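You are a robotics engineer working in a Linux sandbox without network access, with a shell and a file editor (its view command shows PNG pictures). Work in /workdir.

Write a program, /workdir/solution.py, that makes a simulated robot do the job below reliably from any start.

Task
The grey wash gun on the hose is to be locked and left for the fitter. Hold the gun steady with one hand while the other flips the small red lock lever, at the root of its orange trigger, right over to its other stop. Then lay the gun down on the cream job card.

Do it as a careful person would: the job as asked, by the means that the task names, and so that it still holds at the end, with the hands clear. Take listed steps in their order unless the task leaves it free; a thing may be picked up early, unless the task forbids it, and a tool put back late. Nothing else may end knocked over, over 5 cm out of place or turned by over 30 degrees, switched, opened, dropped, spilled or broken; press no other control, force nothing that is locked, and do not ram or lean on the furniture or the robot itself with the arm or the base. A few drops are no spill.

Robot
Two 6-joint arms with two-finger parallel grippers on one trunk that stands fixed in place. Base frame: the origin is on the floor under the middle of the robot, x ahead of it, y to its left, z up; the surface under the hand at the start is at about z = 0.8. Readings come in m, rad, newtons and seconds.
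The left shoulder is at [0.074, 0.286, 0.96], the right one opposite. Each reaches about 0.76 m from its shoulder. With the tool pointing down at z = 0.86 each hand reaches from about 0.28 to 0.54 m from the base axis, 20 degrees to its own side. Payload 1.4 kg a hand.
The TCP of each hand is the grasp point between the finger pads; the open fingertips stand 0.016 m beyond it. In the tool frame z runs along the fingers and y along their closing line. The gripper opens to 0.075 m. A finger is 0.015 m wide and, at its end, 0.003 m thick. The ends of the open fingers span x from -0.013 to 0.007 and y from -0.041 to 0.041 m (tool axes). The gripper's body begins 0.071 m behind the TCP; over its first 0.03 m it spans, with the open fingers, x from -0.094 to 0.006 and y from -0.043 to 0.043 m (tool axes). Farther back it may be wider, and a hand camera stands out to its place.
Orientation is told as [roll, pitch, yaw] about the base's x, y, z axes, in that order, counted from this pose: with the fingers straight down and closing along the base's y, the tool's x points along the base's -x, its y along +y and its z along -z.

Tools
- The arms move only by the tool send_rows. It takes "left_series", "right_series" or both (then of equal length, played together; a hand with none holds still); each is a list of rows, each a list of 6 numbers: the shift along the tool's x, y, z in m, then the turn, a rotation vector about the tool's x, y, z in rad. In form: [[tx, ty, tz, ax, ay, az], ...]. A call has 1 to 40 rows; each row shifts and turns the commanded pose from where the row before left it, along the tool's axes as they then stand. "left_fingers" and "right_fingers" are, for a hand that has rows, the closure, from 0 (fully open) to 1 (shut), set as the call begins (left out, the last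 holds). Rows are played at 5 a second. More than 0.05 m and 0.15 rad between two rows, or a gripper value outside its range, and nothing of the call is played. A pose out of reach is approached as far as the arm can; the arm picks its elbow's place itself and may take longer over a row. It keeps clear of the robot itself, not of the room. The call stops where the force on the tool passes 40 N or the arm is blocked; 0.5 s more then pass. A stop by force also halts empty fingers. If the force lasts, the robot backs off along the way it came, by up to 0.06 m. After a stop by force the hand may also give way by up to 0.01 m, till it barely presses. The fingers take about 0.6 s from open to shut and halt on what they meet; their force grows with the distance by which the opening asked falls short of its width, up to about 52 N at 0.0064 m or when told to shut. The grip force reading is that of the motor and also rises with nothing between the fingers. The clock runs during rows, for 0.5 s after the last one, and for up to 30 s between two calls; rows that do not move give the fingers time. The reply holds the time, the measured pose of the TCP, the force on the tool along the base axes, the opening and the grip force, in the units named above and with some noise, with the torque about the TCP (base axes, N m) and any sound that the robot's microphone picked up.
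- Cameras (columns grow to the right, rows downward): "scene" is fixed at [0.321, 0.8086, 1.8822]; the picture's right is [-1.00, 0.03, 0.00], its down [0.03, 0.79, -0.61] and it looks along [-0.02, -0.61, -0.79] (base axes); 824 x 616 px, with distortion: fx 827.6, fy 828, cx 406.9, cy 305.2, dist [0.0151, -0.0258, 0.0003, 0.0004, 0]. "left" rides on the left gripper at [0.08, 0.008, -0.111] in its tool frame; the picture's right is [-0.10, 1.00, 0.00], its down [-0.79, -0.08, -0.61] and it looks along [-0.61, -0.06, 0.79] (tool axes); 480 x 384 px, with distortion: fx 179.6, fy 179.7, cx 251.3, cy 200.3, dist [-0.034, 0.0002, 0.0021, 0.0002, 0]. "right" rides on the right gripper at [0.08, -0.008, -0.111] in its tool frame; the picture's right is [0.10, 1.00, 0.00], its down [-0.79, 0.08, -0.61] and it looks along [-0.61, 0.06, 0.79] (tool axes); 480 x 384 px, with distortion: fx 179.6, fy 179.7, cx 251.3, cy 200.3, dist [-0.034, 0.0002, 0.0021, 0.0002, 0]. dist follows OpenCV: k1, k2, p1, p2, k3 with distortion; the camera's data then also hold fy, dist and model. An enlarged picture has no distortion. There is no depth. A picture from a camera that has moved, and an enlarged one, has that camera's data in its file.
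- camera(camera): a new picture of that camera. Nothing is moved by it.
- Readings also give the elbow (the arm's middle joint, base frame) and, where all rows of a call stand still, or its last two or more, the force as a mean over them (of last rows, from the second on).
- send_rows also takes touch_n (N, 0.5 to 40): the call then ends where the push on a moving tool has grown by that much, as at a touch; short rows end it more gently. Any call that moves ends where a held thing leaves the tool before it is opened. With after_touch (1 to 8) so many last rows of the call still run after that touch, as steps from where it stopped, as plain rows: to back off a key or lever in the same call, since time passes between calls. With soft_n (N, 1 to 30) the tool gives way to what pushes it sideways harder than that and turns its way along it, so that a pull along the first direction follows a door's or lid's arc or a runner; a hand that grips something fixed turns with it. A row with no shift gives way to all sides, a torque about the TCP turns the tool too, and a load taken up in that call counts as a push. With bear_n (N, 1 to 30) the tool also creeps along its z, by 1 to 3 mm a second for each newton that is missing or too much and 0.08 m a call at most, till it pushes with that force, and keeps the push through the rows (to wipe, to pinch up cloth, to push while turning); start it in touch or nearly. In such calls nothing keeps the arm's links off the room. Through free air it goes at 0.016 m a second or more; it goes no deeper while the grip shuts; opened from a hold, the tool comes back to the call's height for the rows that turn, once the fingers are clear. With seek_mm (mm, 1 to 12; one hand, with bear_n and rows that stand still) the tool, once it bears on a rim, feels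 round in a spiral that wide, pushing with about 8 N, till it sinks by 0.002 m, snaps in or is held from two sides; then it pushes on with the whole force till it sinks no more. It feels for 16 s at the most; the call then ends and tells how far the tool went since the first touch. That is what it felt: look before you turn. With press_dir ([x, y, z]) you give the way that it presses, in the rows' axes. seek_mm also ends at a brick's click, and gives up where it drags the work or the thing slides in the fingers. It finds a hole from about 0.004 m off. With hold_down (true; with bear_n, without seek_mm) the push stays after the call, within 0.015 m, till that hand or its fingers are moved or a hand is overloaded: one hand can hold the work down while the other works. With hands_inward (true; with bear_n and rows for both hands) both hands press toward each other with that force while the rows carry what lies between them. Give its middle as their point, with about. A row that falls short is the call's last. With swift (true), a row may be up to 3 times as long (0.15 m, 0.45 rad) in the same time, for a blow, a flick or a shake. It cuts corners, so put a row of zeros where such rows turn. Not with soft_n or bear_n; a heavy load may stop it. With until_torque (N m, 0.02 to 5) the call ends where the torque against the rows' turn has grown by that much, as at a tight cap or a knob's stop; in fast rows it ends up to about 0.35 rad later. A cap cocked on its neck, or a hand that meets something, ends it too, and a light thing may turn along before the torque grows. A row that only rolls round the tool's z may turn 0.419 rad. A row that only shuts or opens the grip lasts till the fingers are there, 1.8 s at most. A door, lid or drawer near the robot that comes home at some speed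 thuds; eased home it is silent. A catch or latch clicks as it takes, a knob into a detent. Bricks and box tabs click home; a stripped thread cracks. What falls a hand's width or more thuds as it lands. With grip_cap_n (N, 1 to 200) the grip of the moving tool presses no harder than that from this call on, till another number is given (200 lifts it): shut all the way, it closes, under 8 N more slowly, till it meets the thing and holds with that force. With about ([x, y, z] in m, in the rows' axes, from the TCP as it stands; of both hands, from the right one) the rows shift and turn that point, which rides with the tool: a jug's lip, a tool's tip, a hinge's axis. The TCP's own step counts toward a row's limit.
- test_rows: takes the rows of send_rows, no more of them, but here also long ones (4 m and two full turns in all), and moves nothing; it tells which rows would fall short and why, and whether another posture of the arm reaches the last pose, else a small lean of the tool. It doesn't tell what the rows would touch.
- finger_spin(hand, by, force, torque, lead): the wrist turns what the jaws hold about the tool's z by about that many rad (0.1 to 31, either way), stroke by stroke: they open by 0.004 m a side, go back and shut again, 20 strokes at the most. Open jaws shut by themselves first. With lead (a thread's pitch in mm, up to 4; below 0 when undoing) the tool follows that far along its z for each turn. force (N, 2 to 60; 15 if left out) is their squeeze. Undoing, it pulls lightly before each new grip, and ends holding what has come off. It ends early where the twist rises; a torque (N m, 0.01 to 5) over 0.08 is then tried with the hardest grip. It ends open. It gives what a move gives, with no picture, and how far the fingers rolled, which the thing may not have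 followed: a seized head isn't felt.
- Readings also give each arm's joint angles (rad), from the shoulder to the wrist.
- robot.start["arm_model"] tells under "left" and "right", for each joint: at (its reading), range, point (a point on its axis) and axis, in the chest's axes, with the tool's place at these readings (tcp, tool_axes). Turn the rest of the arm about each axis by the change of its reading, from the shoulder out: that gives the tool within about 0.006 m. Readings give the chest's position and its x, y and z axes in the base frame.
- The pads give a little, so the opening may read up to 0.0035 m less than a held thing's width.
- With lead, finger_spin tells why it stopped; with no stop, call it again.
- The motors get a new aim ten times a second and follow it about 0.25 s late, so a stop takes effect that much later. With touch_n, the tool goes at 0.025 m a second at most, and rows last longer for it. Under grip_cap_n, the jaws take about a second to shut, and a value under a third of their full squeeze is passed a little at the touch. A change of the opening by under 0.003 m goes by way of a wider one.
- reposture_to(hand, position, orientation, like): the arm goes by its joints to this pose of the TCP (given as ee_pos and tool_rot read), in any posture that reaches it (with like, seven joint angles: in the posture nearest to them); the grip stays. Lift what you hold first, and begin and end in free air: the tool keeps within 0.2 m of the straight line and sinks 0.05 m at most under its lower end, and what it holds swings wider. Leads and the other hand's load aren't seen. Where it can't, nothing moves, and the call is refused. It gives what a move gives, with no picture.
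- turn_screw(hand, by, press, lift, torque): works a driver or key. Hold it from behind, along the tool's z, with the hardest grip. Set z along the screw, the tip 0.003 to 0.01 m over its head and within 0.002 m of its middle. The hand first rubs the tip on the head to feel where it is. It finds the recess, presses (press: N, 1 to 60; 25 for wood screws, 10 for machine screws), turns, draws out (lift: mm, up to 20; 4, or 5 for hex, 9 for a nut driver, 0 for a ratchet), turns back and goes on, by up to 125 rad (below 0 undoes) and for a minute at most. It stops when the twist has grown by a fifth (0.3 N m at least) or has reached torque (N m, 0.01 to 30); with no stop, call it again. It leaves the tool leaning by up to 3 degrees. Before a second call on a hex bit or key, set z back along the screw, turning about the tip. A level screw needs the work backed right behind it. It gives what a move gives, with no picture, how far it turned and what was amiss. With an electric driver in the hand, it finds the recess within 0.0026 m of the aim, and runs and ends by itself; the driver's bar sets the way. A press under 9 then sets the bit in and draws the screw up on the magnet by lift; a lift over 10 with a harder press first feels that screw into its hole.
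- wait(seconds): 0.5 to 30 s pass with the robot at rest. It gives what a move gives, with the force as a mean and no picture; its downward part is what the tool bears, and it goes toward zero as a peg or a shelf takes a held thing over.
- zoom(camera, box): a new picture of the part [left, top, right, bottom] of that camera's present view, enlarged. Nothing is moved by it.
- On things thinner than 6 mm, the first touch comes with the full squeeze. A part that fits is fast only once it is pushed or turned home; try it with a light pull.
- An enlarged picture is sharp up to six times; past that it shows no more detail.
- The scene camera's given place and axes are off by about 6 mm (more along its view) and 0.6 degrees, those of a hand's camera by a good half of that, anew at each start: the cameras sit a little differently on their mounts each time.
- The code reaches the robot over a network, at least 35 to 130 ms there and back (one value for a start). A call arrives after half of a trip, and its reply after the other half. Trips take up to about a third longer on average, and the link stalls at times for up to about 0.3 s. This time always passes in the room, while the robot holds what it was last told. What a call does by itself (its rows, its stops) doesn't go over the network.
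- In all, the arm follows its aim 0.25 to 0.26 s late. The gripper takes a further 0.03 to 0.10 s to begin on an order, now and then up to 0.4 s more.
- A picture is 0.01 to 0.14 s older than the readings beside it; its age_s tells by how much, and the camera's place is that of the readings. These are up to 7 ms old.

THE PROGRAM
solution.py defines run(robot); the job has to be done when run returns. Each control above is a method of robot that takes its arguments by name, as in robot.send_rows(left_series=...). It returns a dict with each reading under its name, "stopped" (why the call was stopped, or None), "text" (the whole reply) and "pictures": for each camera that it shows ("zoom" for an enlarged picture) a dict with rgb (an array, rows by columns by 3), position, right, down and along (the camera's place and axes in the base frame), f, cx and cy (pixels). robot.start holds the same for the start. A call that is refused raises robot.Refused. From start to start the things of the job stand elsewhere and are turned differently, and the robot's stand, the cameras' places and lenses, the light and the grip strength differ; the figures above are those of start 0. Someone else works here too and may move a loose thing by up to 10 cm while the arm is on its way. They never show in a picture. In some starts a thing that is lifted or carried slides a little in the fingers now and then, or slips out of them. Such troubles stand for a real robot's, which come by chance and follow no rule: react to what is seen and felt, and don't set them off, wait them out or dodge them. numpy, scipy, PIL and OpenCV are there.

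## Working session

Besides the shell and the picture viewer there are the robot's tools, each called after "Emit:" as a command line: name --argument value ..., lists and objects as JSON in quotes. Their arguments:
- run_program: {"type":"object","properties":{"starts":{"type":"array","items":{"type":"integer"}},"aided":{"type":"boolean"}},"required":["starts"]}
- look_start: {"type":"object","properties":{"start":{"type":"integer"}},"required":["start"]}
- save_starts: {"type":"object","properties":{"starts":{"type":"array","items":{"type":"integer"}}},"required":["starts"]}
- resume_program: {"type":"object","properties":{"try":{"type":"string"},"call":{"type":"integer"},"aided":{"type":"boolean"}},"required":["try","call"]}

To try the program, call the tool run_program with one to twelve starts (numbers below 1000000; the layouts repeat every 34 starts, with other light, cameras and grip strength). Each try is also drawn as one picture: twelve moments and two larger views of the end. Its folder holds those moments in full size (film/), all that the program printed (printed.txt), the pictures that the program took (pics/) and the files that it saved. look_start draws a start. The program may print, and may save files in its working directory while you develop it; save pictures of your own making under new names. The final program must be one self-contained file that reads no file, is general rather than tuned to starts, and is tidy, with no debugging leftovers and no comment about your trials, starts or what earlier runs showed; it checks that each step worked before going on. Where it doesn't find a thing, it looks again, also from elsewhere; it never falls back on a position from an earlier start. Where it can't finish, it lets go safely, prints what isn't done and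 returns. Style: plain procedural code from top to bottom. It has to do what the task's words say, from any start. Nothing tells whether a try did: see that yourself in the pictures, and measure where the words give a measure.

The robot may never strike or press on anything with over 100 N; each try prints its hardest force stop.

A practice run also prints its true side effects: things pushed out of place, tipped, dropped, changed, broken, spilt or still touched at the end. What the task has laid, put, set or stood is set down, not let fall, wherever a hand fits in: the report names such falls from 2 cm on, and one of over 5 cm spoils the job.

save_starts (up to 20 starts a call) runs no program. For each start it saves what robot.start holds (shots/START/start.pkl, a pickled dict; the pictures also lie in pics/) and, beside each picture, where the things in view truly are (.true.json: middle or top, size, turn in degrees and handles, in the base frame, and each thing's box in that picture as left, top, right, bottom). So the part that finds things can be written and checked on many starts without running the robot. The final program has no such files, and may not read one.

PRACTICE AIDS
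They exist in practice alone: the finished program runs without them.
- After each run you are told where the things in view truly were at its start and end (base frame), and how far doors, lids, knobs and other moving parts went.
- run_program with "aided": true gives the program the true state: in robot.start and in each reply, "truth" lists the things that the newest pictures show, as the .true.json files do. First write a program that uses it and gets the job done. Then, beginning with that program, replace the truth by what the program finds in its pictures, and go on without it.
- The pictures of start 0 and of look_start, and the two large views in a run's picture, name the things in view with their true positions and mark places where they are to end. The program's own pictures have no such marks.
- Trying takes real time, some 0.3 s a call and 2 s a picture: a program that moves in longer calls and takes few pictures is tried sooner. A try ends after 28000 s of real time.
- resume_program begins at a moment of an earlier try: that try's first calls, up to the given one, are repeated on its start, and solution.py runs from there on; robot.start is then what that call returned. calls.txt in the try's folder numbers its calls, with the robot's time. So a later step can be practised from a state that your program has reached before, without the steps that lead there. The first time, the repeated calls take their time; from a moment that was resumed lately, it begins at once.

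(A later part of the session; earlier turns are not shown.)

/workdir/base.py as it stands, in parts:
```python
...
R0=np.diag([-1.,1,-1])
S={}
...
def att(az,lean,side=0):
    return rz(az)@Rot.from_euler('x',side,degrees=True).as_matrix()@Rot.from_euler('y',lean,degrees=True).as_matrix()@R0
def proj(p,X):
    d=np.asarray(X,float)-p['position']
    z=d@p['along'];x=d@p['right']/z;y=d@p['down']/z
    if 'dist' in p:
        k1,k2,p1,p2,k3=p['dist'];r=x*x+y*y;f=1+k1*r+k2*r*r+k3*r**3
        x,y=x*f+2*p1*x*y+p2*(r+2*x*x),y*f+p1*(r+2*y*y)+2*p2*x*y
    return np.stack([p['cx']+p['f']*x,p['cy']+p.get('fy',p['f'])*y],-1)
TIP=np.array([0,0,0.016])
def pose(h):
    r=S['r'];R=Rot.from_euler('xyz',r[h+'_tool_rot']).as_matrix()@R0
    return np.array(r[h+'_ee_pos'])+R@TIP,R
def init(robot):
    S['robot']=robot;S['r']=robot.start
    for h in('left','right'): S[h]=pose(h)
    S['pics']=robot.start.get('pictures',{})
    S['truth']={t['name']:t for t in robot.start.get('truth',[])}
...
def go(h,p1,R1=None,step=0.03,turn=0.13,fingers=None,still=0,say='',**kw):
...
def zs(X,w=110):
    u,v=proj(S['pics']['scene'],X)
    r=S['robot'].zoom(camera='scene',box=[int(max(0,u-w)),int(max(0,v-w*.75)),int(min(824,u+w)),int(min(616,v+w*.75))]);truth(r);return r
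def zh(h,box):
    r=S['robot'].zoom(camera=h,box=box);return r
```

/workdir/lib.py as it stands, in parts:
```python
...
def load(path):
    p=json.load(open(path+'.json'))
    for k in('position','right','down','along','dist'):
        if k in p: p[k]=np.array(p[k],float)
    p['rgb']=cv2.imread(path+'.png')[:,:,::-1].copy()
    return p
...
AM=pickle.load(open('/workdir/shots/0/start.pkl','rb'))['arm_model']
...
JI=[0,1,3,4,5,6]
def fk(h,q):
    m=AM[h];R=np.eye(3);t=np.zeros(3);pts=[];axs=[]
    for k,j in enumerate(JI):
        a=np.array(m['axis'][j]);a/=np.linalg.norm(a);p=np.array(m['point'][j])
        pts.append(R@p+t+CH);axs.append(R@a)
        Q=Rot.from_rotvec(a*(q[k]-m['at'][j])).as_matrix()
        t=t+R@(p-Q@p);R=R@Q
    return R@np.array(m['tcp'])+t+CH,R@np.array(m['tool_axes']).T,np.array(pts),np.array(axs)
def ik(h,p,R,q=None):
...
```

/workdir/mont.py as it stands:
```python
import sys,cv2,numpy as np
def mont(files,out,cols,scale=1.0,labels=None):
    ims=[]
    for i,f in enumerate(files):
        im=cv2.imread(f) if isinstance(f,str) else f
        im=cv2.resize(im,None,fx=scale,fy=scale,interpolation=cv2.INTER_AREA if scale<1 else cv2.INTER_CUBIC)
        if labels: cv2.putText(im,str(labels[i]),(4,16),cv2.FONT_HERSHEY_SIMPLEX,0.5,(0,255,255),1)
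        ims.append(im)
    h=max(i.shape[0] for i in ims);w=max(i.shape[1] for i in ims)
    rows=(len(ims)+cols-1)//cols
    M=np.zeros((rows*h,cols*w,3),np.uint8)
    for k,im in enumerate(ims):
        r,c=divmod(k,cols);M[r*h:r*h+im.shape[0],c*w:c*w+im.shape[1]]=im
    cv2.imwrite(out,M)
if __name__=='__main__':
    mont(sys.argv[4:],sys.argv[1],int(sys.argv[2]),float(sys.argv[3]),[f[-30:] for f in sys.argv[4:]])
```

```bash
cd /workdir; cat > t.py <<'E'
from lib import *
import lib
np.set_printoptions(precision=1,suppress=True,linewidth=170,sign=' ',floatmode='fixed')
log,am=pickle.load(open('runs/006_start17/log.pkl','rb'));lib.AM.update(am)
prev=None
for L in log[1:]:
    h=L['h'];q=np.array(L['q'])[JI]
    qc,_,_=ik(h,L['cmd'][0]-L['cmd'][1][:,2]*0.016,L['cmd'][1],q)
    qm,_,_=ik(h,L['meas'][0]-L['meas'][1][:,2]*0.016,L['meas'][1],q)
    if prev is None: prev=qc,qm
    f=lambda v:' '.join(f'{x:5.1f}' for x in v)
    print(h[0],f"{str(L['say']):6}",'dcmd',f((qc-prev[0])*1000),'| dq',f((qm-prev[1])*1000),'| lag',f((qc-qm)*1000),'| err',f((L['meas'][0]-L['cmd'][0])*1000))
    prev=qc,qm
E
python3 t.py | head -64
```

```text
r None   dcmd   0.0   0.0   0.0   0.0   0.0   0.0 | dq   0.0   0.0   0.0   0.0   0.0   0.0 | lag  -2.7  11.9   3.6   0.5  -8.1   3.8 | err   2.1   0.5   4.5
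r still  dcmd   0.0   0.0  -0.0   0.0   0.0   0.0 | dq   0.2  -0.5   1.1  -0.7   0.0   0.2 | lag  -2.8  12.4   2.4   1.2  -8.1   3.6 | err   1.9   0.5   4.4
r step   dcmd  -3.3  13.0 -19.5   8.1  -0.6  -3.6 | dq  -1.3  14.7  -5.4   0.4  -0.9  -1.3 | lag  -4.9  10.6 -11.7   8.9  -7.9   1.3 | err  -1.6   0.3   0.4
r step   dcmd  -3.3  13.0 -19.8   8.2  -0.6  -3.5 | dq  -4.6  12.0 -20.6   4.3   0.7  -0.7 | lag  -3.6  11.6 -10.8  12.8  -9.2  -1.4 | err   0.1   0.1   1.1
r step   dcmd  -3.2  13.0 -20.0   8.4  -0.6  -3.4 | dq  -4.5  10.5 -17.7  10.0  -1.4  -2.3 | lag  -2.3  14.2 -13.1  11.2  -8.4  -2.6 | err  -0.4  -0.5   1.5
r step   dcmd   3.2 -13.0  20.0  -8.4   0.6   3.4 | dq   1.3  -1.5   3.9  -0.6   1.5   2.0 | lag  -0.4   2.6   2.9   3.4  -9.3  -1.2 | err   2.5  -0.5   0.9
r step   dcmd   3.3 -13.0  19.8  -8.2   0.6   3.5 | dq   3.2   0.1  18.6  -4.0  -1.5  -0.1 | lag  -0.3 -10.5   4.0  -0.8  -7.2   2.4 | err   0.4  -0.8  -3.7
r step   dcmd   3.3 -13.0  19.5  -8.1   0.6   3.6 | dq   1.7 -14.5  19.3  -4.3   0.6   3.1 | lag   1.3  -9.0   4.3  -4.6  -7.1   2.9 | err   0.2  -1.6  -3.3
r step   dcmd   3.4 -12.9  19.3  -7.9   0.7   3.7 | dq   2.7 -11.5  18.8  -8.6  -1.4   3.4 | lag   1.9 -10.4   4.8  -3.9  -5.0   3.2 | err   0.4  -1.4  -3.3
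r step   dcmd   3.5 -12.9  19.1  -7.8   0.7   3.7 | dq   4.2 -12.2  19.3  -8.9   0.8   4.6 | lag   1.1 -11.0   4.7  -2.8  -5.1   2.4 | err   0.4  -1.1  -3.5
r step   dcmd   3.5 -12.9  18.9  -7.6   0.7   3.8 | dq  -0.2 -11.6  17.6  -5.9  -0.0  -0.3 | lag   4.9 -12.3   6.0  -4.6  -4.4   6.4 | err   1.0  -2.3  -3.6
r step   dcmd  -3.5  12.9 -18.9   7.6  -0.7  -3.8 | dq  -1.0   2.1  -4.1   1.2  -0.4  -2.3 | lag   2.4  -1.5  -8.8   1.9  -4.6   4.9 | err  -2.0  -2.3  -3.3
r step   dcmd  -3.5  12.9 -19.1   7.8  -0.7  -3.7 | dq  -0.2  -0.1 -14.2  -3.1  -0.1   2.4 | lag  -0.9  11.5 -13.8  12.8  -5.3  -1.2 | err  -0.6  -0.6   0.6
r step   dcmd  -3.4  12.9 -19.3   7.9  -0.7  -3.7 | dq  -4.2  14.7 -21.8  10.1  -0.5  -3.2 | lag  -0.1   9.7 -11.3  10.5  -5.4  -1.7 | err  -0.2  -0.9   0.5
r step   dcmd  10.5   3.1  -4.3  -3.4   2.1  11.3 | dq   5.6   3.1  -5.4  -1.4   0.8   4.7 | lag   4.8   9.8 -10.3   8.5  -4.2   4.8 | err   0.5  -2.4   0.8
r step   dcmd  10.4   3.3  -4.6  -3.3   2.1  11.2 | dq   9.5   2.8  -5.7   1.2  -0.3   8.7 | lag   5.6  10.2  -9.2   4.1  -1.8   7.3 | err   0.0  -2.6   1.3
r step   dcmd  10.3   3.4  -4.8  -3.1   2.1  11.1 | dq  11.3   6.9  -8.5   0.3   0.3  11.8 | lag   4.7   6.6  -5.5   0.6   0.0   6.5 | err  -0.2  -2.0   1.0
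r step   dcmd -10.3  -3.4   4.8   3.1  -2.1 -11.1 | dq  -4.6  -1.1   2.0  -1.9  -0.4  -1.9 | lag  -1.0   4.4  -2.7   5.7  -1.7  -2.6 | err   0.7   0.4   1.0
r step   dcmd -10.4  -3.3   4.6   3.3  -2.1 -11.2 | dq  -9.6  -1.4   1.6  -0.3   0.2  -8.9 | lag  -1.9   2.5   0.3   9.2  -4.0  -4.8 | err   2.3   0.9   1.0
r step   dcmd -10.5  -3.1   4.3   3.4  -2.1 -11.3 | dq  -7.1   0.1   1.2   0.7  -1.4  -7.1 | lag  -5.2  -0.7   3.4  11.9  -4.7  -9.0 | err   3.0   2.4   0.7
r step   dcmd -10.5  -3.0   4.1   3.6  -2.0 -11.4 | dq -11.7  -0.8   5.3   4.5   0.1 -10.9 | lag  -4.1  -2.9   2.2  11.0  -6.8  -9.4 | err   2.6   1.4  -0.7
r step   dcmd -10.6  -2.8   3.9   3.7  -2.0 -11.5 | dq -11.4   0.2  -0.7   6.1  -0.5 -13.8 | lag  -3.3  -5.9   6.7   8.7  -8.3  -7.1 | err   3.5   1.1  -0.9
r step   dcmd -10.7  -2.7   3.6   3.9  -2.0 -11.6 | dq -10.1  -0.1   4.0   5.2  -2.7 -10.7 | lag  -3.9  -8.4   6.4   7.3  -7.6  -7.9 | err   2.8   1.2  -1.9
r step   dcmd  10.7   2.7  -3.7  -3.8   2.0  11.5 | dq   4.2   0.9  -0.3   1.0  -0.8   0.6 | lag   2.5  -6.6   3.0   2.5  -4.8   3.0 | err   1.6  -1.3  -2.1
r step   dcmd  10.6   2.8  -3.9  -3.8   2.0  11.5 | dq   9.9   1.0  -2.9   1.9   1.7   8.9 | lag   3.2  -4.8   2.1  -3.1  -4.6   5.6 | err   0.3  -1.9  -1.9
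r step   dcmd  10.5   3.0  -4.1  -3.6   2.0  11.4 | dq   8.8   0.7   1.0  -2.9  -1.2   9.8 | lag   5.0  -2.5  -3.1  -3.8  -1.3   7.1 | err  -1.1  -2.6  -2.1
r step   dcmd   0.0  -7.4  -7.2  14.5   0.0   0.0 | dq   2.0  -1.7  -1.8   4.9   0.3   1.3 | lag   2.9  -8.2  -8.4   5.9  -1.6   5.8 | err  -1.7  -2.0  -5.2
r step   dcmd   0.0  -7.2  -7.4  14.6   0.0   0.0 | dq  -0.2  -3.0  -3.3   8.7  -0.8   0.8 | lag   3.1 -12.3 -12.5  11.7  -0.8   5.1 | err  -2.2  -2.1  -7.5
r step   dcmd   0.0  -7.0  -7.6  14.6   0.0  -0.0 | dq   0.2 -11.1  -5.4  14.1   0.1   1.1 | lag   2.9  -8.2 -14.8  12.2  -0.9   3.9 | err  -2.3  -2.1  -6.6
r step   dcmd  -0.0   7.0   7.6 -14.6  -0.0  -0.0 | dq  -0.4  -0.0   1.8  -6.2  -0.2  -0.3 | lag   3.3  -1.2  -9.0   3.8  -0.7   4.2 | err  -1.6  -2.0  -2.8
r step   dcmd  -0.0   7.2   7.4 -14.5   0.0  -0.0 | dq   0.3   2.5  -3.3  -3.6  -0.3  -0.6 | lag   3.0   3.4   1.7  -7.1  -0.4   4.8 | err  -0.1  -1.3   1.3
r step   dcmd   0.0   7.4   7.2 -14.6  -0.0   0.0 | dq   0.5  -0.7   4.1 -16.3   1.5   0.0 | lag   2.5  11.4   4.7  -5.5  -1.9   4.9 | err   2.0  -0.7   5.0
r step   dcmd   0.0   7.6   6.9 -14.5  -0.0   0.0 | dq  -0.3   6.3   7.6 -14.9  -0.0   0.1 | lag   2.8  12.7   4.1  -5.1  -1.9   4.8 | err   2.1  -0.8   5.3
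r step   dcmd  -0.0   7.7   6.7 -14.4   0.0  -0.0 | dq  -1.1   6.3   6.5 -12.4  -0.2  -1.1 | lag   3.9  14.2   4.2  -7.2  -1.7   5.9 | err   2.1  -1.2   5.8
r step   dcmd  -0.0   7.9   6.5 -14.4  -0.0  -0.0 | dq   0.9   9.1   6.4 -14.7   0.1   0.5 | lag   3.0  13.0   4.3  -6.9  -1.8   5.4 | err   2.0  -0.9   5.4
r step   dcmd   0.0  -7.9  -6.5  14.4  -0.0   0.0 | dq   0.1  -2.1   1.9   1.0   0.5   2.4 | lag   2.9   7.2  -4.0   6.5  -2.4   3.0 | err   1.4  -1.1   1.6
r step   dcmd  -0.0  -7.7  -6.7  14.4  -0.0   0.0 | dq   0.5   1.3  -1.9  13.4  -1.5   0.0 | lag   2.4  -1.9  -8.8   7.6  -0.8   3.0 | err  -1.0  -1.4  -2.8
r step   dcmd   0.0  -7.6  -6.9  14.5   0.0   0.0 | dq   0.9  -2.1  -1.1  10.3   0.3   0.5 | lag   1.5  -7.4 -14.6  11.8  -1.2   2.4 | err  -2.7  -1.7  -6.2
r rand   dcmd -21.5  34.9   9.7 -35.0  -4.1 -23.2 | dq -17.1  16.4   0.6 -19.8  -1.0 -15.4 | lag  -2.8  11.2  -5.5  -3.5  -4.2  -5.3 | err  -1.5   0.0   2.2
r dither dcmd  -0.0   0.0  -0.0   0.0  -0.0  -0.0 | dq  -2.6  10.0   1.5  -2.7   0.1  -1.5 | lag  -0.2   1.2  -7.0  -0.7  -4.4  -3.8 | err  -2.0  -1.2  -1.9
r rand   dcmd  59.4 -96.9  25.7  44.7  11.8  64.0 | dq  52.1 -91.2  16.4  36.6   0.2  53.3 | lag   7.2  -4.6   2.3   7.4   7.3   6.9 | err   2.8  -0.8   0.1
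r dither dcmd  -0.0   0.0  -0.0   0.0  -0.0  -0.0 | dq   6.8  -4.2   4.0   7.0   1.5   7.6 | lag   0.4  -0.3  -1.7   0.5   5.7  -0.8 | err  -0.8   0.5   0.1
r rand   dcmd -22.8  75.3 -61.0  -4.3  -4.7 -24.4 | dq -21.5  64.7 -56.3  -1.1  -0.2 -22.0 | lag  -0.8  10.3  -6.4  -2.8   1.2  -3.2 | err  -1.8  -0.1   2.2
r dither dcmd  -0.0   0.0  -0.0   0.0  -0.0  -0.0 | dq   0.2  13.1  -7.4  -3.1  -0.3  -1.8 | lag  -1.0  -2.8   1.0   0.3   1.5  -1.4 | err  -0.2   0.6  -0.6
r rand   dcmd  -1.8  64.2 -25.1 -38.3  -0.4  -1.9 | dq  -2.4  49.2 -10.9 -37.6  -0.3  -1.5 | lag  -0.4  12.3 -13.2  -0.3   1.4  -1.8 | err  -3.2  -0.7   1.4
r dither dcmd   0.0  -0.0   0.0  -0.0  -0.0   0.0 | dq  -0.6  12.3 -12.1  -2.1   0.0   0.2 | lag   0.2  -0.0  -1.1   1.8   1.4  -2.0 | err   0.0   0.1  -0.1
r rand   dcmd -58.3 -64.3  -1.4  92.0 -11.0 -63.0 | dq -56.4 -50.5  -2.6  88.7  -2.7 -60.3 | lag  -1.7 -13.9   0.1   5.1  -6.9  -4.8 | err   0.1  -0.4  -5.7
r corr   dcmd   1.0  -9.7 -10.9  20.2   0.2   1.0 | dq   0.9 -11.2  -2.1  16.4   0.4   1.3 | lag  -1.6 -12.4  -8.8   8.9  -7.2  -5.0 | err  -1.7  -0.9  -7.4
r corr   dcmd   0.2   3.7 -12.7   8.9   0.0   0.2 | dq  -1.5   1.2 -15.5   7.6  -0.7  -1.3 | lag   0.2  -9.9  -5.9  10.2  -6.4  -3.5 | err  -0.0  -1.1  -5.6
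r corr   dcmd   1.6  -2.8  12.0  -9.9   0.3   1.7 | dq   1.6   0.6  -1.0   0.5  -0.1  -0.4 | lag   0.2 -13.3   7.1  -0.2  -6.1  -1.4 | err   1.5  -0.6  -3.8
r rand   dcmd  79.6 -29.1  95.8 -102.3  15.4  85.8 | dq  78.1 -30.1  96.6 -98.8   2.7  80.7 | lag   1.6 -12.4   6.2  -3.6   6.6   3.7 | err  -0.1   0.3  -2.4
r corr   dcmd  -1.0  -4.3  -4.7   9.4  -0.2  -1.1 | dq  -0.7  -6.0   2.6  -2.0  -0.0  -0.2 | lag   1.3 -10.8  -1.1   7.8   6.4   2.8 | err  -0.0   0.5  -3.2
r corr   dcmd  -0.3  -2.0  -0.7   2.8  -0.1  -0.3 | dq   0.0   0.2   0.2  -0.4   0.0  -0.0 | lag   1.0 -13.0  -1.9  11.0   6.4   2.5 | err   0.1   0.6  -4.1
r corr   dcmd  -0.3  -2.2  -0.9   3.2  -0.1  -0.3 | dq  -1.3  -2.5  -0.9   3.5  -0.1  -0.3 | lag   2.0 -12.7  -1.9  10.7   6.4   2.5 | err   0.3   0.3  -4.0
r rand   dcmd -36.9  40.3  29.0 -53.0  -7.5 -39.6 | dq -33.0  11.8  22.1 -37.9  -1.5 -32.3 | lag  -1.8  15.8   5.1  -4.5   0.4  -4.8 | err   2.2   1.5   7.0
r corr   dcmd  -2.1   7.0  22.6 -28.7  -0.4  -2.3 | dq   1.0  12.2  20.9 -28.2   1.5   1.3 | lag  -4.9  10.7   6.9  -5.1  -1.5  -8.4 | err   1.8   2.3   5.3
r corr   dcmd  -2.6  -3.2  -3.4   7.7  -0.5  -2.8 | dq  -2.9  -0.5  -0.2   2.0  -0.6  -3.1 | lag  -4.6   8.1   3.7   0.6  -1.4  -8.1 | err   1.7   2.2   3.8
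r corr   dcmd   0.3  -2.6  -3.2   5.7   0.1   0.3 | dq  -0.3  -0.3  -0.0   0.5  -0.1  -0.3 | lag  -4.1   5.7   0.5   5.8  -1.3  -7.5 | err   1.5   1.9   2.4
r rand   dcmd  28.9 -48.9 -30.6  66.6   5.8  31.1 | dq  24.6 -27.4 -17.2  58.7   0.7  23.2 | lag   0.2 -15.8 -12.8  13.8   3.8   0.5 | err  -3.1  -0.6  -8.1
r corr   dcmd  -1.3  -4.2 -30.5  35.3  -0.3  -1.4 | dq  -0.2  -7.2 -30.9  32.5   0.0   0.3 | lag  -0.9 -12.9 -12.4  16.5   3.5  -1.3 | err  -2.1   0.2  -6.9
r corr   dcmd  -1.1  -1.8   8.0  -5.6  -0.2  -1.2 | dq  -2.9  -1.8   0.5   0.6  -0.1  -0.5 | lag   0.9 -12.9  -5.0  10.3   3.4  -2.0 | err  -0.5  -0.0  -5.2
r corr   dcmd   2.0  -1.8  10.3  -9.4   0.4   2.2 | dq   2.1   0.9  -1.3   0.3   0.0   0.2 | lag   0.7 -15.6   6.7   0.6   3.7  -0.0 | err   0.8   0.6  -3.5
r None   dcmd   6.1 -264.5 -282.6 753.5 423.0 -1308.6 | dq   3.9 -270.1 -277.7 752.9 420.0 -1304.5 | lag   2.9 -10.1   1.8   1.2   6.8  -4.1 | err   0.8   1.0  -2.0
l None   dcmd 143.0 358.5  57.4 -657.1 -566.8 -1479.3 | dq 143.7 330.3  74.2 -660.1 -551.8 -1472.4 | lag   2.2  18.1 -15.0   4.2  -8.2 -11.1 | err  -1.1   3.0   2.6Exception ignored on flushing sys.stdout:
BrokenPipeError: [Errno 32] Broken pipe
```

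```bash
cd /workdir; cat > exp.py <<'E'
def look(h,X,half):
    p,R=pose(h)
    s=S['pics'][h];r0=S['robot'].start
    Rs=Rot.from_euler('xyz',r0[h+'_tool_rot']).as_matrix()@R0;ps=np.array(r0[h+'_ee_pos'])+Rs@TIP
    Xs=Rs@R.T@(X-p)+ps
    u,v=proj(s,Xs);w=s['f']*half/np.linalg.norm(Xs-s['position'])
    return zh(h,[int(max(0,u-w)),int(max(0,v-w*.8)),int(min(480,u+w)),int(min(384,v+w*.8))])
def run(robot):
    init(robot)
    P=np.array(S['truth']['trigger lock']['pivot']);P[2]=0.8
    C=P+[0.025,0,0.012]
    zs(C,110);zs(C,70)
    go('left',np.array([0.33,0.22,0.97]))
    for p,R in [([0.04,0.025,0.12],att(-8,-15)),([0.04,0.025,0.05],att(-8,-15)),([-0.03,0.0,0.06],att(0,15)),([-0.02,-0.04,0.07],att(-40,25,10)),([0.0,-0.04,0.10],att(-80,25,15)),([0.0,-0.04,0.04],att(-80,25,15))]:
        go('right',P+p,R,fingers=0)
        look('right',C,0.09);look('right',C+[0,-0.015,0],0.05)
    go('right',np.array([0.3,-0.22,0.98]),att(-20,0))
    for p,R in [([-0.02,0.03,0.16],att(-97,-20)),([-0.01,0.0,0.12],att(-97,-35)),([-0.01,0.05,0.08],att(-97,-35)),([-0.01,0.05,0.045],att(-97,-35))]:
        go('left',P+p,R,fingers=0)
        look('left',C,0.09);look('left',C+[0,-0.015,0],0.05)
E
cat base.py exp.py > solution.py
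```

```text
(no output)
```

Emit:
run_program --starts '[18,9,24,7]' --aided true

```text
start 18: the program ran to its end; ended at 21 s after 34 calls; force stops 0; side effects: none; picture: runs/007_start18/film.png
truly, at the start (base frame, m): wash gun middle [0.459, -0.078, 0.811], turned -120.0 degrees; trigger lock middle [0.405, -0.078, 0.812], turned to 0.0 degrees (shut 0.0, open 30.0); job card middle [0.386, 0.2, 0.8], turned 134.0 degrees; wash gun trigger middle [0.436, -0.086, 0.812], turned to -0.0 degrees (shut 0.0, open 14.0); sponge middle [0.32, -0.44, 0.816]
truly, at the end (base frame, m): wash gun middle [0.459, -0.078, 0.811], turned -120.0 degrees; trigger lock middle [0.405, -0.078, 0.812], turned to 0.0 degrees (shut 0.0, open 30.0); job card middle [0.386, 0.2, 0.8], turned 134.0 degrees; wash gun trigger middle [0.436, -0.086, 0.812], turned to -0.0 degrees (shut 0.0, open 14.0); sponge middle [0.32, -0.44, 0.816]; spray bottle trigger middle [0.337, -0.546, 1.025], turned to -0.0 degrees (shut 0.0, open 20.0); spray bottle middle [0.35, -0.58, 0.935], turned -70.0 degrees
truly, parts that move: trigger lock turns from 0 (shut) to 30 (open) degrees: 0 at the start, 0 to 0 on the way, 0 at the end; wash gun trigger turns from 0 (shut) to 14 (open) degrees: -0 at the start, -0 to -0 on the way, -0 at the end; spray bottle trigger turns from 0 (shut) to 20 (open) degrees: -0 at the start, -0 to -0 on the way, -0 at the end
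   truth gun [0.459, -0.078, 0.811] -120.0 90 [0.798, 0.825] lock [0.399, -0.069, 0.812] [0.01, 0.01, 1.0] 0.0 trig -0.0 card [0.386, 0.2, 0.8] 134.0
   truth gun [0.459, -0.078, 0.811] -120.0 90 [0.798, 0.825] lock [0.399, -0.069, 0.812] [0.01, 0.01, 1.0] 0.0 trig -0.0 card [0.386, 0.2, 0.8] 134.0
1.9  left cmd [0.33 0.22 0.97] err [ 0.432  -1.3999  3.6   ] rot [ 0.1 -0.6  0.1] F [-1.3, 0.3, 0.0] w 0.0751 0.0  []
3.7  right cmd [ 0.439 -0.044  0.92 ] err [-1.2509 -0.8221  1.9296] rot [0.2 0.2 0. ] F [-7.7, -6.5, -3.7] w 0.0752 0.0  []
5.0  right cmd [ 0.439 -0.044  0.85 ] err [2.2098 1.4202 6.6684] rot [ 0.7 -0.4  0. ] F [1.3, 1.0, 1.6] w 0.0752 0.0  []
6.6  right cmd [ 0.369 -0.069  0.86 ] err [-1.0356 -0.5801  3.5175] rot [-0.2 -0.4  0.3] F [-7.6, -3.1, 0.0] w 0.0752 0.1  []
8.5  right cmd [ 0.379 -0.109  0.87 ] err [-0.1633  0.1946 -3.7071] rot [-0.5  0.5  0.7] F [-0.7, 0.9, -0.7] w 0.0752 0.1  []
10.4  right cmd [ 0.399 -0.109  0.9  ] err [ 1.8305 -0.4271 -1.2904] rot [0.2 0.3 0.1] F [6.8, 1.2, 0.2] w 0.0752 0.0  []
11.5  right cmd [ 0.399 -0.109  0.84 ] err [2.4461 1.5258 5.8768] rot [ 0.4 -0.7  0.3] F [0.7, -1.3, 2.1] w 0.0752 0.2  []
13.9  right cmd [ 0.3  -0.22  0.98] err [-1.2217  0.8943 -1.6995] rot [-0.   0.4 -0.5] F [-1.5, -0.8, -2.9] w 0.0752 0.1  []
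17.3  left cmd [ 0.379 -0.039  0.96 ] err [-0.2503  4.6554  3.1649] rot [-0.  -0.4  0.2] F [-8.7, 6.8, -3.9] w 0.0751 0.1  []
18.6  left cmd [ 0.389 -0.069  0.92 ] err [-0.2586  0.0069 -2.9503] rot [ 0.9  0.  -0.2] F [-1.6, 0.4, -0.6] w 0.0751 0.0  []
19.8  left cmd [ 0.389 -0.019  0.88 ] err [-1.3852  0.6497 -4.5766] rot [1.1 0.3 0.1] F [6.0, -4.7, 0.0] w 0.0751 0.0  []
20.9  left cmd [ 0.389 -0.019  0.845] err [ 0.4974 -0.5581  7.5419] rot [ 0.2 -0.8  0.2] F [-1.3, -0.8, 3.3] w 0.0751 0.0  []

start 9: the program ran to its end; ended at 24 s after 34 calls; force stops 0; side effects: none; picture: runs/007_start9/film.png
truly, at the start (base frame, m): wash gun middle [0.459, -0.128, 0.811], turned -120.0 degrees; trigger lock middle [0.405, -0.128, 0.812], turned to 0.0 degrees (shut 0.0, open 30.0); job card middle [0.453, 0.138, 0.8], turned 25.0 degrees; wash gun trigger middle [0.436, -0.136, 0.812], turned to -0.0 degrees (shut 0.0, open 14.0); sponge middle [0.32, -0.49, 0.816]
truly, at the end (base frame, m): wash gun middle [0.459, -0.128, 0.811], turned -120.0 degrees; trigger lock middle [0.405, -0.128, 0.812], turned to 0.0 degrees (shut 0.0, open 30.0); job card middle [0.453, 0.138, 0.8], turned 25.0 degrees; wash gun trigger middle [0.436, -0.136, 0.812], turned to -0.0 degrees (shut 0.0, open 14.0); sponge middle [0.32, -0.49, 0.816]; spray bottle trigger middle [0.337, -0.596, 1.025], turned to -0.0 degrees (shut 0.0, open 20.0); spray bottle middle [0.35, -0.63, 0.935], turned -70.0 degrees
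truly, parts that move: trigger lock turns from 0 (shut) to 30 (open) degrees: 0 at the start, 0 to 0 on the way, 0 at the end; wash gun trigger turns from 0 (shut) to 14 (open) degrees: -0 at the start, -0 to -0 on the way, -0 at the end; spray bottle trigger turns from 0 (shut) to 20 (open) degrees: -0 at the start, -0 to -0 on the way, -0 at the end
   truth gun [0.459, -0.128, 0.811] -120.0 90 [0.798, 0.825] lock [0.399, -0.119, 0.812] [0.01, 0.01, 1.0] 0.0 trig -0.0 card [0.453, 0.138, 0.8] 25.0
   truth gun [0.459, -0.128, 0.811] -120.0 90 [0.798, 0.825] lock [0.399, -0.119, 0.812] [0.01, 0.01, 1.0] 0.0 trig -0.0 card [0.453, 0.138, 0.8] 25.0
2.4  left cmd [0.33 0.22 0.97] err [ 1.1642  0.0119 -3.0995] rot [0.6 0.3 0.1] F [-0.3, -1.6, -1.7] w 0.0748 0.1  []
4.2  right cmd [ 0.439 -0.094  0.92 ] err [-2.2674 -0.8278  2.1255] rot [0.1 0.3 0.1] F [-2.4, -2.1, 0.2] w 0.0747 0.1  []
5.7  right cmd [ 0.439 -0.094  0.85 ] err [1.7022 1.3694 6.1677] rot [ 0.5 -0.4  0.1] F [-2.8, -1.9, 2.2] w 0.0747 0.1  []
7.6  right cmd [ 0.369 -0.119  0.86 ] err [0.5261 1.1801 2.3014] rot [ 0.  -0.6  0.3] F [-6.1, -1.6, -1.0] w 0.0747 0.1  []
9.7  right cmd [ 0.379 -0.159  0.87 ] err [-0.9946  0.1942 -4.199 ] rot [-0.6  0.7  0.6] F [3.1, 0.5, 0.6] w 0.0747 0.1  []
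11.8  right cmd [ 0.399 -0.159  0.9  ] err [-0.071   1.7947  0.1038] rot [0.2 0.5 0.6] F [4.6, 0.4, 0.3] w 0.0747 0.0  ['the right forearm leant on something, up to 13 N']
13.1  right cmd [ 0.399 -0.159  0.84 ] err [0.6483 2.2276 4.9595] rot [ 0.4 -0.5  0.7] F [-0.8, 1.1, 2.5] w 0.0747 0.1  []
15.8  right cmd [ 0.3  -0.22  0.98] err [-0.5517  0.4049 -4.4993] rot [ 0.   0.5 -0.3] F [1.0, -0.4, -2.9] w 0.0747 0.1  []
19.4  left cmd [ 0.379 -0.089  0.96 ] err [14.8589 -8.5712  4.6304] rot [-3.6 -3.3  2.5] F [-6.4, 7.8, -5.0] w 0.0748 0.1  ['left hand out of reach, approached as far as the arm can: row 14 (row 14: joint 4 at its end (1 is at the shoulder); short by 0.007 m and 0.035 rad)']
20.9  left cmd [ 0.389 -0.119  0.92 ] err [2.7031 3.7974 2.2601] rot [ 0.1 -0.8  1.5] F [2.0, -2.6, 2.3] w 0.0748 0.0  []
22.4  left cmd [ 0.389 -0.069  0.88 ] err [-2.5958  7.2757 -6.2497] rot [1.  0.4 2. ] F [6.7, -5.7, 0.4] w 0.0748 0.1  []
23.7  left cmd [ 0.389 -0.069  0.845] err [-0.0317  4.5138  7.5151] rot [-0.2 -0.8  1.9] F [-0.7, -0.7, 2.3] w 0.0748 0.0  []

start 24: the program ran to its end; ended at 20 s after 34 calls; force stops 0; side effects: none; picture: runs/007_start24/film.png
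truly, at the start (base frame, m): wash gun middle [0.559, -0.128, 0.811], turned -120.0 degrees; trigger lock middle [0.505, -0.129, 0.812], turned to 0.0 degrees (shut 0.0, open 30.0); job card middle [0.525, 0.271, 0.8], turned -17.0 degrees; wash gun trigger middle [0.536, -0.136, 0.812], turned to -0.0 degrees (shut 0.0, open 14.0); sponge middle [0.42, -0.49, 0.816]
truly, at the end (base frame, m): wash gun middle [0.559, -0.128, 0.811], turned -120.0 degrees; trigger lock middle [0.505, -0.129, 0.812], turned to 0.0 degrees (shut 0.0, open 30.0); job card middle [0.525, 0.271, 0.8], turned -17.0 degrees; wash gun trigger middle [0.536, -0.136, 0.812], turned to -0.0 degrees (shut 0.0, open 14.0); sponge middle [0.42, -0.49, 0.816]; spray bottle trigger middle [0.437, -0.596, 1.025], turned to -0.0 degrees (shut 0.0, open 20.0)
truly, parts that move: trigger lock turns from 0 (shut) to 30 (open) degrees: 0 at the start, 0 to 0 on the way, 0 at the end; wash gun trigger turns from 0 (shut) to 14 (open) degrees: -0 at the start, -0 to -0 on the way, -0 at the end; spray bottle trigger turns from 0 (shut) to 20 (open) degrees: -0 at the start, -0 to -0 on the way, -0 at the end
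   truth gun [0.559, -0.128, 0.811] -120.0 90 [0.798, 0.825] lock [0.499, -0.119, 0.812] [0.01, 0.01, 1.0] 0.0 trig -0.0 card [0.525, 0.271, 0.8] -17.0
   truth gun [0.559, -0.128, 0.811] -120.0 90 [0.798, 0.825] lock [0.499, -0.119, 0.812] [0.01, 0.01, 1.0] 0.0 trig -0.0 card [0.525, 0.271, 0.8] -17.0
1.5  left cmd [0.33 0.22 0.97] err [-1.2253 -2.3291 -1.3961] rot [-0.1  0.2  0.2] F [3.8, -1.3, 1.8] w 0.075 0.1  []
3.9  right cmd [ 0.539 -0.094  0.92 ] err [-11.7479   1.7704  14.9913] rot [ 1.7 -2.   1.3] F [-8.9, -3.2, -1.3] w 0.0748 0.1  ['right hand out of reach, approached as far as the arm can: row 9 (row 9: joint 4 at its end (1 is at the shoulder); short by 0.02 m and 0.017 rad)']
5.2  right cmd [ 0.539 -0.094  0.85 ] err [-20.1018  -1.3497   0.6398] rot [0.2 1.5 1.1] F [7.6, 2.6, 0.5] w 0.0748 0.0  []
6.5  right cmd [ 0.469 -0.119  0.86 ] err [20.2578  9.4586 -0.5992] rot [ -0.6 -15.6  -3.3] F [-8.5, -3.6, -2.3] w 0.0748 0.1  ['right hand out of reach, approached as far as the arm can: row 3 (row 3: joint 4 at its end (1 is at the shoulder); short by 0.005 m and 0.052 rad)']
8.4  right cmd [ 0.479 -0.159  0.87 ] err [ 7.7631  6.2699 -2.703 ] rot [ -1.1 -13.4  -2.8] F [10.5, -0.6, 0.3] w 0.0748 0.1  []
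10.3  right cmd [ 0.499 -0.159  0.9  ] err [-0.0151  7.014   4.9701] rot [ -0.4 -13.6  -2.7] F [3.9, 0.6, 0.1] w 0.0748 0.0  []
11.4  right cmd [ 0.499 -0.159  0.84 ] err [18.262   9.341  16.8179] rot [ -0.2 -14.8  -2.7] F [-0.6, 0.2, 2.0] w 0.0748 0.0  []
13.9  right cmd [ 0.3  -0.22  0.98] err [-12.0787  20.5523 -42.0113] rot [ -0.1 -14.2  -3.8] F [0.6, -1.2, -0.2] w 0.0748 0.1  []
16.4  left cmd [ 0.479 -0.089  0.96 ] err [-52.003  107.0358   1.5408] rot [ 6.4  4.9 33.1] F [8.9, -6.0, 3.8] w 0.075 0.0  ['left hand out of reach, approached as far as the arm can: row 10 (row 10: joint 4 at its end (1 is at the shoulder); short by 0.02 m and 0.087 rad)']
17.7  left cmd [ 0.489 -0.119  0.92 ] err [-43.1932 119.2898  -5.6299] rot [ 6.6  5.  32.6] F [-3.9, 1.3, -1.3] w 0.075 0.0  []
19.0  left cmd [ 0.489 -0.069  0.88 ] err [-74.035  112.0112   1.7523] rot [ 6.7  5.3 32.8] F [5.0, -3.5, 0.5] w 0.075 0.0  []
20.1  left cmd [ 0.489 -0.069  0.845] err [-75.53   114.8678  12.6798] rot [ 5.8  4.3 32.9] F [-1.4, -0.4, 2.5] w 0.075 0.1  []

start 7: the program ran to its end; ended at 24 s after 34 calls; force stops 0; side effects: none; picture: runs/007_start7/film.png
truly, at the start (base frame, m): wash gun middle [0.509, -0.178, 0.811], turned -120.0 degrees; trigger lock middle [0.455, -0.179, 0.812], turned to 0.0 degrees (shut 0.0, open 30.0); job card middle [0.481, 0.179, 0.8], turned -73.0 degrees; wash gun trigger middle [0.486, -0.186, 0.812], turned to -0.0 degrees (shut 0.0, open 14.0); sponge middle [0.37, -0.54, 0.816]
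truly, at the end (base frame, m): wash gun middle [0.509, -0.178, 0.811], turned -120.0 degrees; trigger lock middle [0.455, -0.179, 0.812], turned to 0.0 degrees (shut 0.0, open 30.0); job card middle [0.481, 0.179, 0.8], turned -73.0 degrees; wash gun trigger middle [0.486, -0.186, 0.812], turned to -0.0 degrees (shut 0.0, open 14.0); sponge middle [0.37, -0.54, 0.816]; spray bottle trigger middle [0.387, -0.646, 1.025], turned to -0.0 degrees (shut 0.0, open 20.0)
truly, parts that move: trigger lock turns from 0 (shut) to 30 (open) degrees: 0 at the start, 0 to 0 on the way, 0 at the end; wash gun trigger turns from 0 (shut) to 14 (open) degrees: -0 at the start, -0 to -0 on the way, -0 at the end; spray bottle trigger turns from 0 (shut) to 20 (open) degrees: -0 at the start, -0 to -0 on the way, -0 at the end
   truth gun [0.509, -0.178, 0.811] -120.0 90 [0.798, 0.825] lock [0.449, -0.169, 0.812] [0.01, 0.01, 1.0] 0.0 trig -0.0 card [0.481, 0.179, 0.8] -73.0
   truth gun [0.509, -0.178, 0.811] -120.0 90 [0.798, 0.825] lock [0.449, -0.169, 0.812] [0.01, 0.01, 1.0] 0.0 trig -0.0 card [0.481, 0.179, 0.8] -73.0
2.2  left cmd [0.33 0.22 0.97] err [-1.5681 -0.2641 -0.7998] rot [ 0.3 -0.2  0.1] F [-6.0, 0.8, -2.9] w 0.0751 0.1  []
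4.0  right cmd [ 0.489 -0.144  0.92 ] err [-2.9618 -2.6883  4.1257] rot [0.3 0.2 0.1] F [-9.3, -3.7, -3.0] w 0.0747 0.0  []
5.6  right cmd [ 0.489 -0.144  0.85 ] err [ 2.0328 -0.5349  7.2762] rot [ 0.5 -0.5  0.1] F [2.1, -0.9, 2.7] w 0.0747 0.0  []
7.5  right cmd [ 0.419 -0.169  0.86 ] err [0.7414 0.0279 2.2976] rot [-0.3 -0.7 -0. ] F [-11.6, -3.6, -1.0] w 0.0747 0.1  []
9.8  right cmd [ 0.429 -0.209  0.87 ] err [-1.2428 -1.8652 -3.7953] rot [-0.4  0.5  0.5] F [10.7, -0.5, -0.8] w 0.0747 0.0  []
12.1  right cmd [ 0.449 -0.209  0.9  ] err [ -8.1863   6.7544 -15.5062] rot [-1.1  2.2 13. ] F [-3.5, 1.3, 0.3] w 0.0747 0.0 stopped in row 6 (right hand): the arm was blocked; the commanded pose is now the measured one ['the right forearm leant on something, up to 14 N', 'stops so far: 1', 'stopped in row 6 (right hand): the arm was blocked; the commanded pose is now the measured one']
13.4  right cmd [ 0.449 -0.209  0.84 ] err [-0.1864 -1.1188 -4.5581] rot [-0.2  0.7  0.3] F [4.8, -0.8, -1.9] w 0.0747 0.0  ['stops so far: 1']
16.2  right cmd [ 0.3  -0.22  0.98] err [-0.4161 -1.7906 -3.8996] rot [ 0.   0.4 -0.6] F [-1.0, -0.9, -2.8] w 0.0747 0.0  ['stops so far: 1']
18.8  left cmd [ 0.429 -0.139  0.96 ] err [-28.12   109.5465   2.1417] rot [ 4.9  3.8 29.4] F [-4.9, 5.4, -2.0] w 0.0751 0.0  ['left hand out of reach, approached as far as the arm can: row 10 (row 10: joint 4 at its end (1 is at the shoulder); short by 0.005 m and 0.017 rad)', 'stops so far: 1']
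20.4  left cmd [ 0.439 -0.169  0.92 ] err [-19.6139 116.3771  -5.2509] rot [ 5.4  4.  28.7] F [6.6, -6.4, 2.0] w 0.0751 0.0  ['stops so far: 1']
21.9  left cmd [ 0.439 -0.119  0.88 ] err [-47.5105 114.5524  -1.7059] rot [ 5.8  4.4 28.9] F [5.0, -5.2, 0.3] w 0.0751 0.1  ['stops so far: 1']
23.2  left cmd [ 0.439 -0.119  0.845] err [-48.0323 114.3818   9.5861] rot [ 4.5  3.5 28.8] F [0.0, -0.8, 3.6] w 0.0751 0.2  ['stops so far: 1']
```

```bash
cd /workdir; python3 -c "
from lib import *
from mont import mont
o=[cv2.imread('shots/22/pics/000_scene.png'),cv2.imread('shots/33/pics/000_scene.png'),cv2.resize(cv2.imread('shots/19/pics/000_right.png'),None,fx=1.6,fy=1.6),cv2.imread(sorted(__import__('glob').glob('runs/007_start7/film/*'))[6])]
mont(o,'v/m1.png',2)
"; ls runs/007_start7/film/
```

```text
00_0s.png
01_0s.png
02_6s.png
03_6s.png
04_6s.png
05_12s.png
06_12s.png
07_19s.png
08_19s.png
09_19s.png
10_24s.png
11_24s.png
```

View /workdir/v/m1.png

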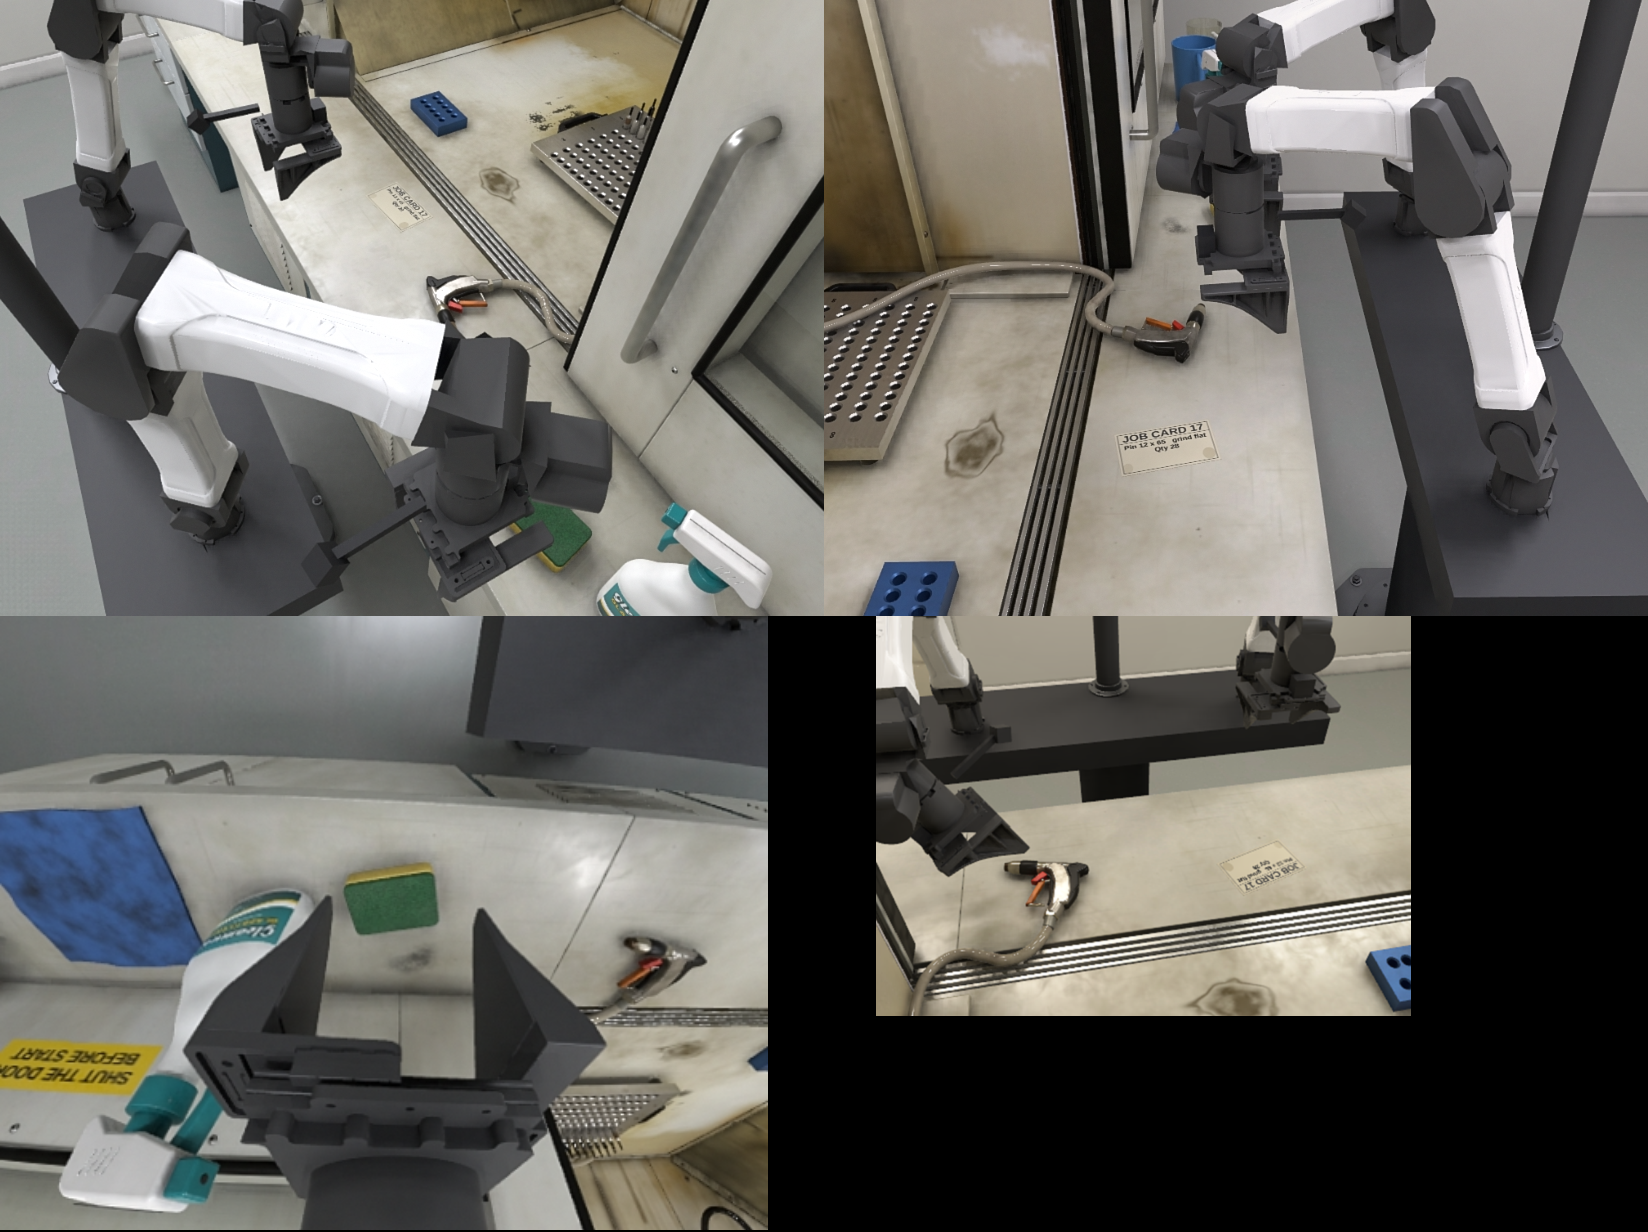

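```bash
cd /workdir; cat >> lib.py <<'E'
def ray(p,uv):
    x=(uv[0]-p['cx'])/p['f'];y=(uv[1]-p['cy'])/p.get('fy',p['f'])
    return p['along']+x*p['right']+y*p['down']
def hit(p,uv,ax,val):
    d=ray(p,uv);return p['position']+d*(val-p['position'][ax])/d[ax]
E
cat > t.py <<'E'
from lib import *
np.set_printoptions(precision=3,suppress=True,linewidth=170)
p=load('shots/22/pics/000_scene');P=np.array([0.499,-0.119,0])
c=hit(p,(567,370),2,0.8);print('door corner',c-P)
for uv in((655,348),(772,128)): 
    a=hit(p,uv,0,c[0]);print('attach',a-P)
for uv in((632,350),(735,150)): print('bar',hit(p,uv,1,a[1])-P)
def wr(P,off,R):
    tip=np.array([P[0],P[1],0.8])+off
    q,e,m=ik('right',tip-R[:,2]*0.016,R);_,_,pts,ax=fk('right',q)
    print(off,'j4',pts[3]-[P[0],P[1],0],'j5',pts[4]-[P[0],P[1],0],'axis',ax[4])
print('hit');wr((0.449,-0.069),np.array([0.007,-0.055,0.088]),att(-80,25,10))
wr((0.449,-0.169),np.array([-0.008,-0.033,0.085]),att(-67,25,12))
print('free');wr((0.449,-0.069),np.array([0.0,-0.05,0.12]),att(-80,25,10))
wr((0.449,-0.069),np.array([0.02,-0.04,0.06]),att(-80,25,10))
wr((0.399,-0.069),np.array([0.0,-0.04,0.10]),att(-80,25,15))
wr((0.399,-0.119),np.array([0.0,-0.04,0.10]),att(-80,25,15))
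print('cand')
for R in (att(-80,25,15),att(-80,15,15),att(-85,15,20),att(-80,5,15)):
    wr((0.399,-0.169),np.array([0.003,-0.035,0.01]),R)
E
python3 t.py
```

```text
door corner [ 0.097 -0.187  0.8  ]
attach [ 0.097 -0.294  0.991]
attach [ 0.097 -0.291  1.296]
bar [ 0.056 -0.291  1.01 ]
bar [ 0.06  -0.291  1.287]
hit
[ 0.007 -0.055  0.088] j4 [-0.009 -0.176  1.105] j5 [ 0.041 -0.169  1.039] axis [-0.977 -0.141 -0.159]
[-0.008 -0.033  0.085] j4 [ 0.011 -0.153  1.102] j5 [ 0.049 -0.155  1.028] axis [-0.998  0.054  0.019]
free
[ 0.   -0.05  0.12] j4 [-0.017 -0.171  1.137] j5 [ 0.034 -0.163  1.071] axis [-0.974 -0.156 -0.166]
[ 0.02 -0.04  0.06] j4 [ 0.003 -0.162  1.077] j5 [ 0.054 -0.153  1.011] axis [-0.97  -0.171 -0.174]
[ 0.   -0.04  0.1 ] j4 [-0.037 -0.166  1.113] j5 [ 0.02  -0.154  1.053] axis [-0.94  -0.202 -0.275]
[ 0.   -0.04  0.1 ] j4 [-0.032 -0.163  1.114] j5 [ 0.022 -0.159  1.05 ] axis [-0.977 -0.058 -0.206]
cand
[ 0.003 -0.035  0.01 ] j4 [-0.024 -0.156  1.025] j5 [ 0.025 -0.16   0.957] axis [-0.987  0.078 -0.137]
[ 0.003 -0.035  0.01 ] j4 [-0.039 -0.131  1.041] j5 [ 0.015 -0.131  0.977] axis [-0.977 -0.001 -0.211]
[ 0.003 -0.035  0.01 ] j4 [-0.069 -0.129  1.035] j5 [-0.008 -0.129  0.978] axis [-0.947 -0.006 -0.322]
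[ 0.003 -0.035  0.01 ] j4 [-0.05  -0.103  1.053] j5 [ 0.006 -0.098  0.992] axis [-0.963 -0.092 -0.252]
```

```bash
cd /workdir; cat > zm.py <<'E'
import sys,glob,cv2,os
from mont import mont
d=sys.argv[1];sel=sys.argv[2] if len(sys.argv)>2 else ':'
w=int(sys.argv[3]) if len(sys.argv)>3 else 400
fs=sorted(glob.glob(d+'/pics/*zoom.png'))
fs=eval(f'fs[{sel}]') if ':' in sel else [fs[int(i)] for i in sel.split(',')]
ims=[cv2.resize(cv2.imread(f),(w,int(w*.8)),interpolation=cv2.INTER_AREA) for f in fs]
mont(ims,'/workdir/v/m1.png',max(1,min(len(ims),1600//w)),1,[os.path.basename(f)[:3] for f in fs])
E
python3 zm.py runs/007_start18 : 320
```

```text
(no output)
```

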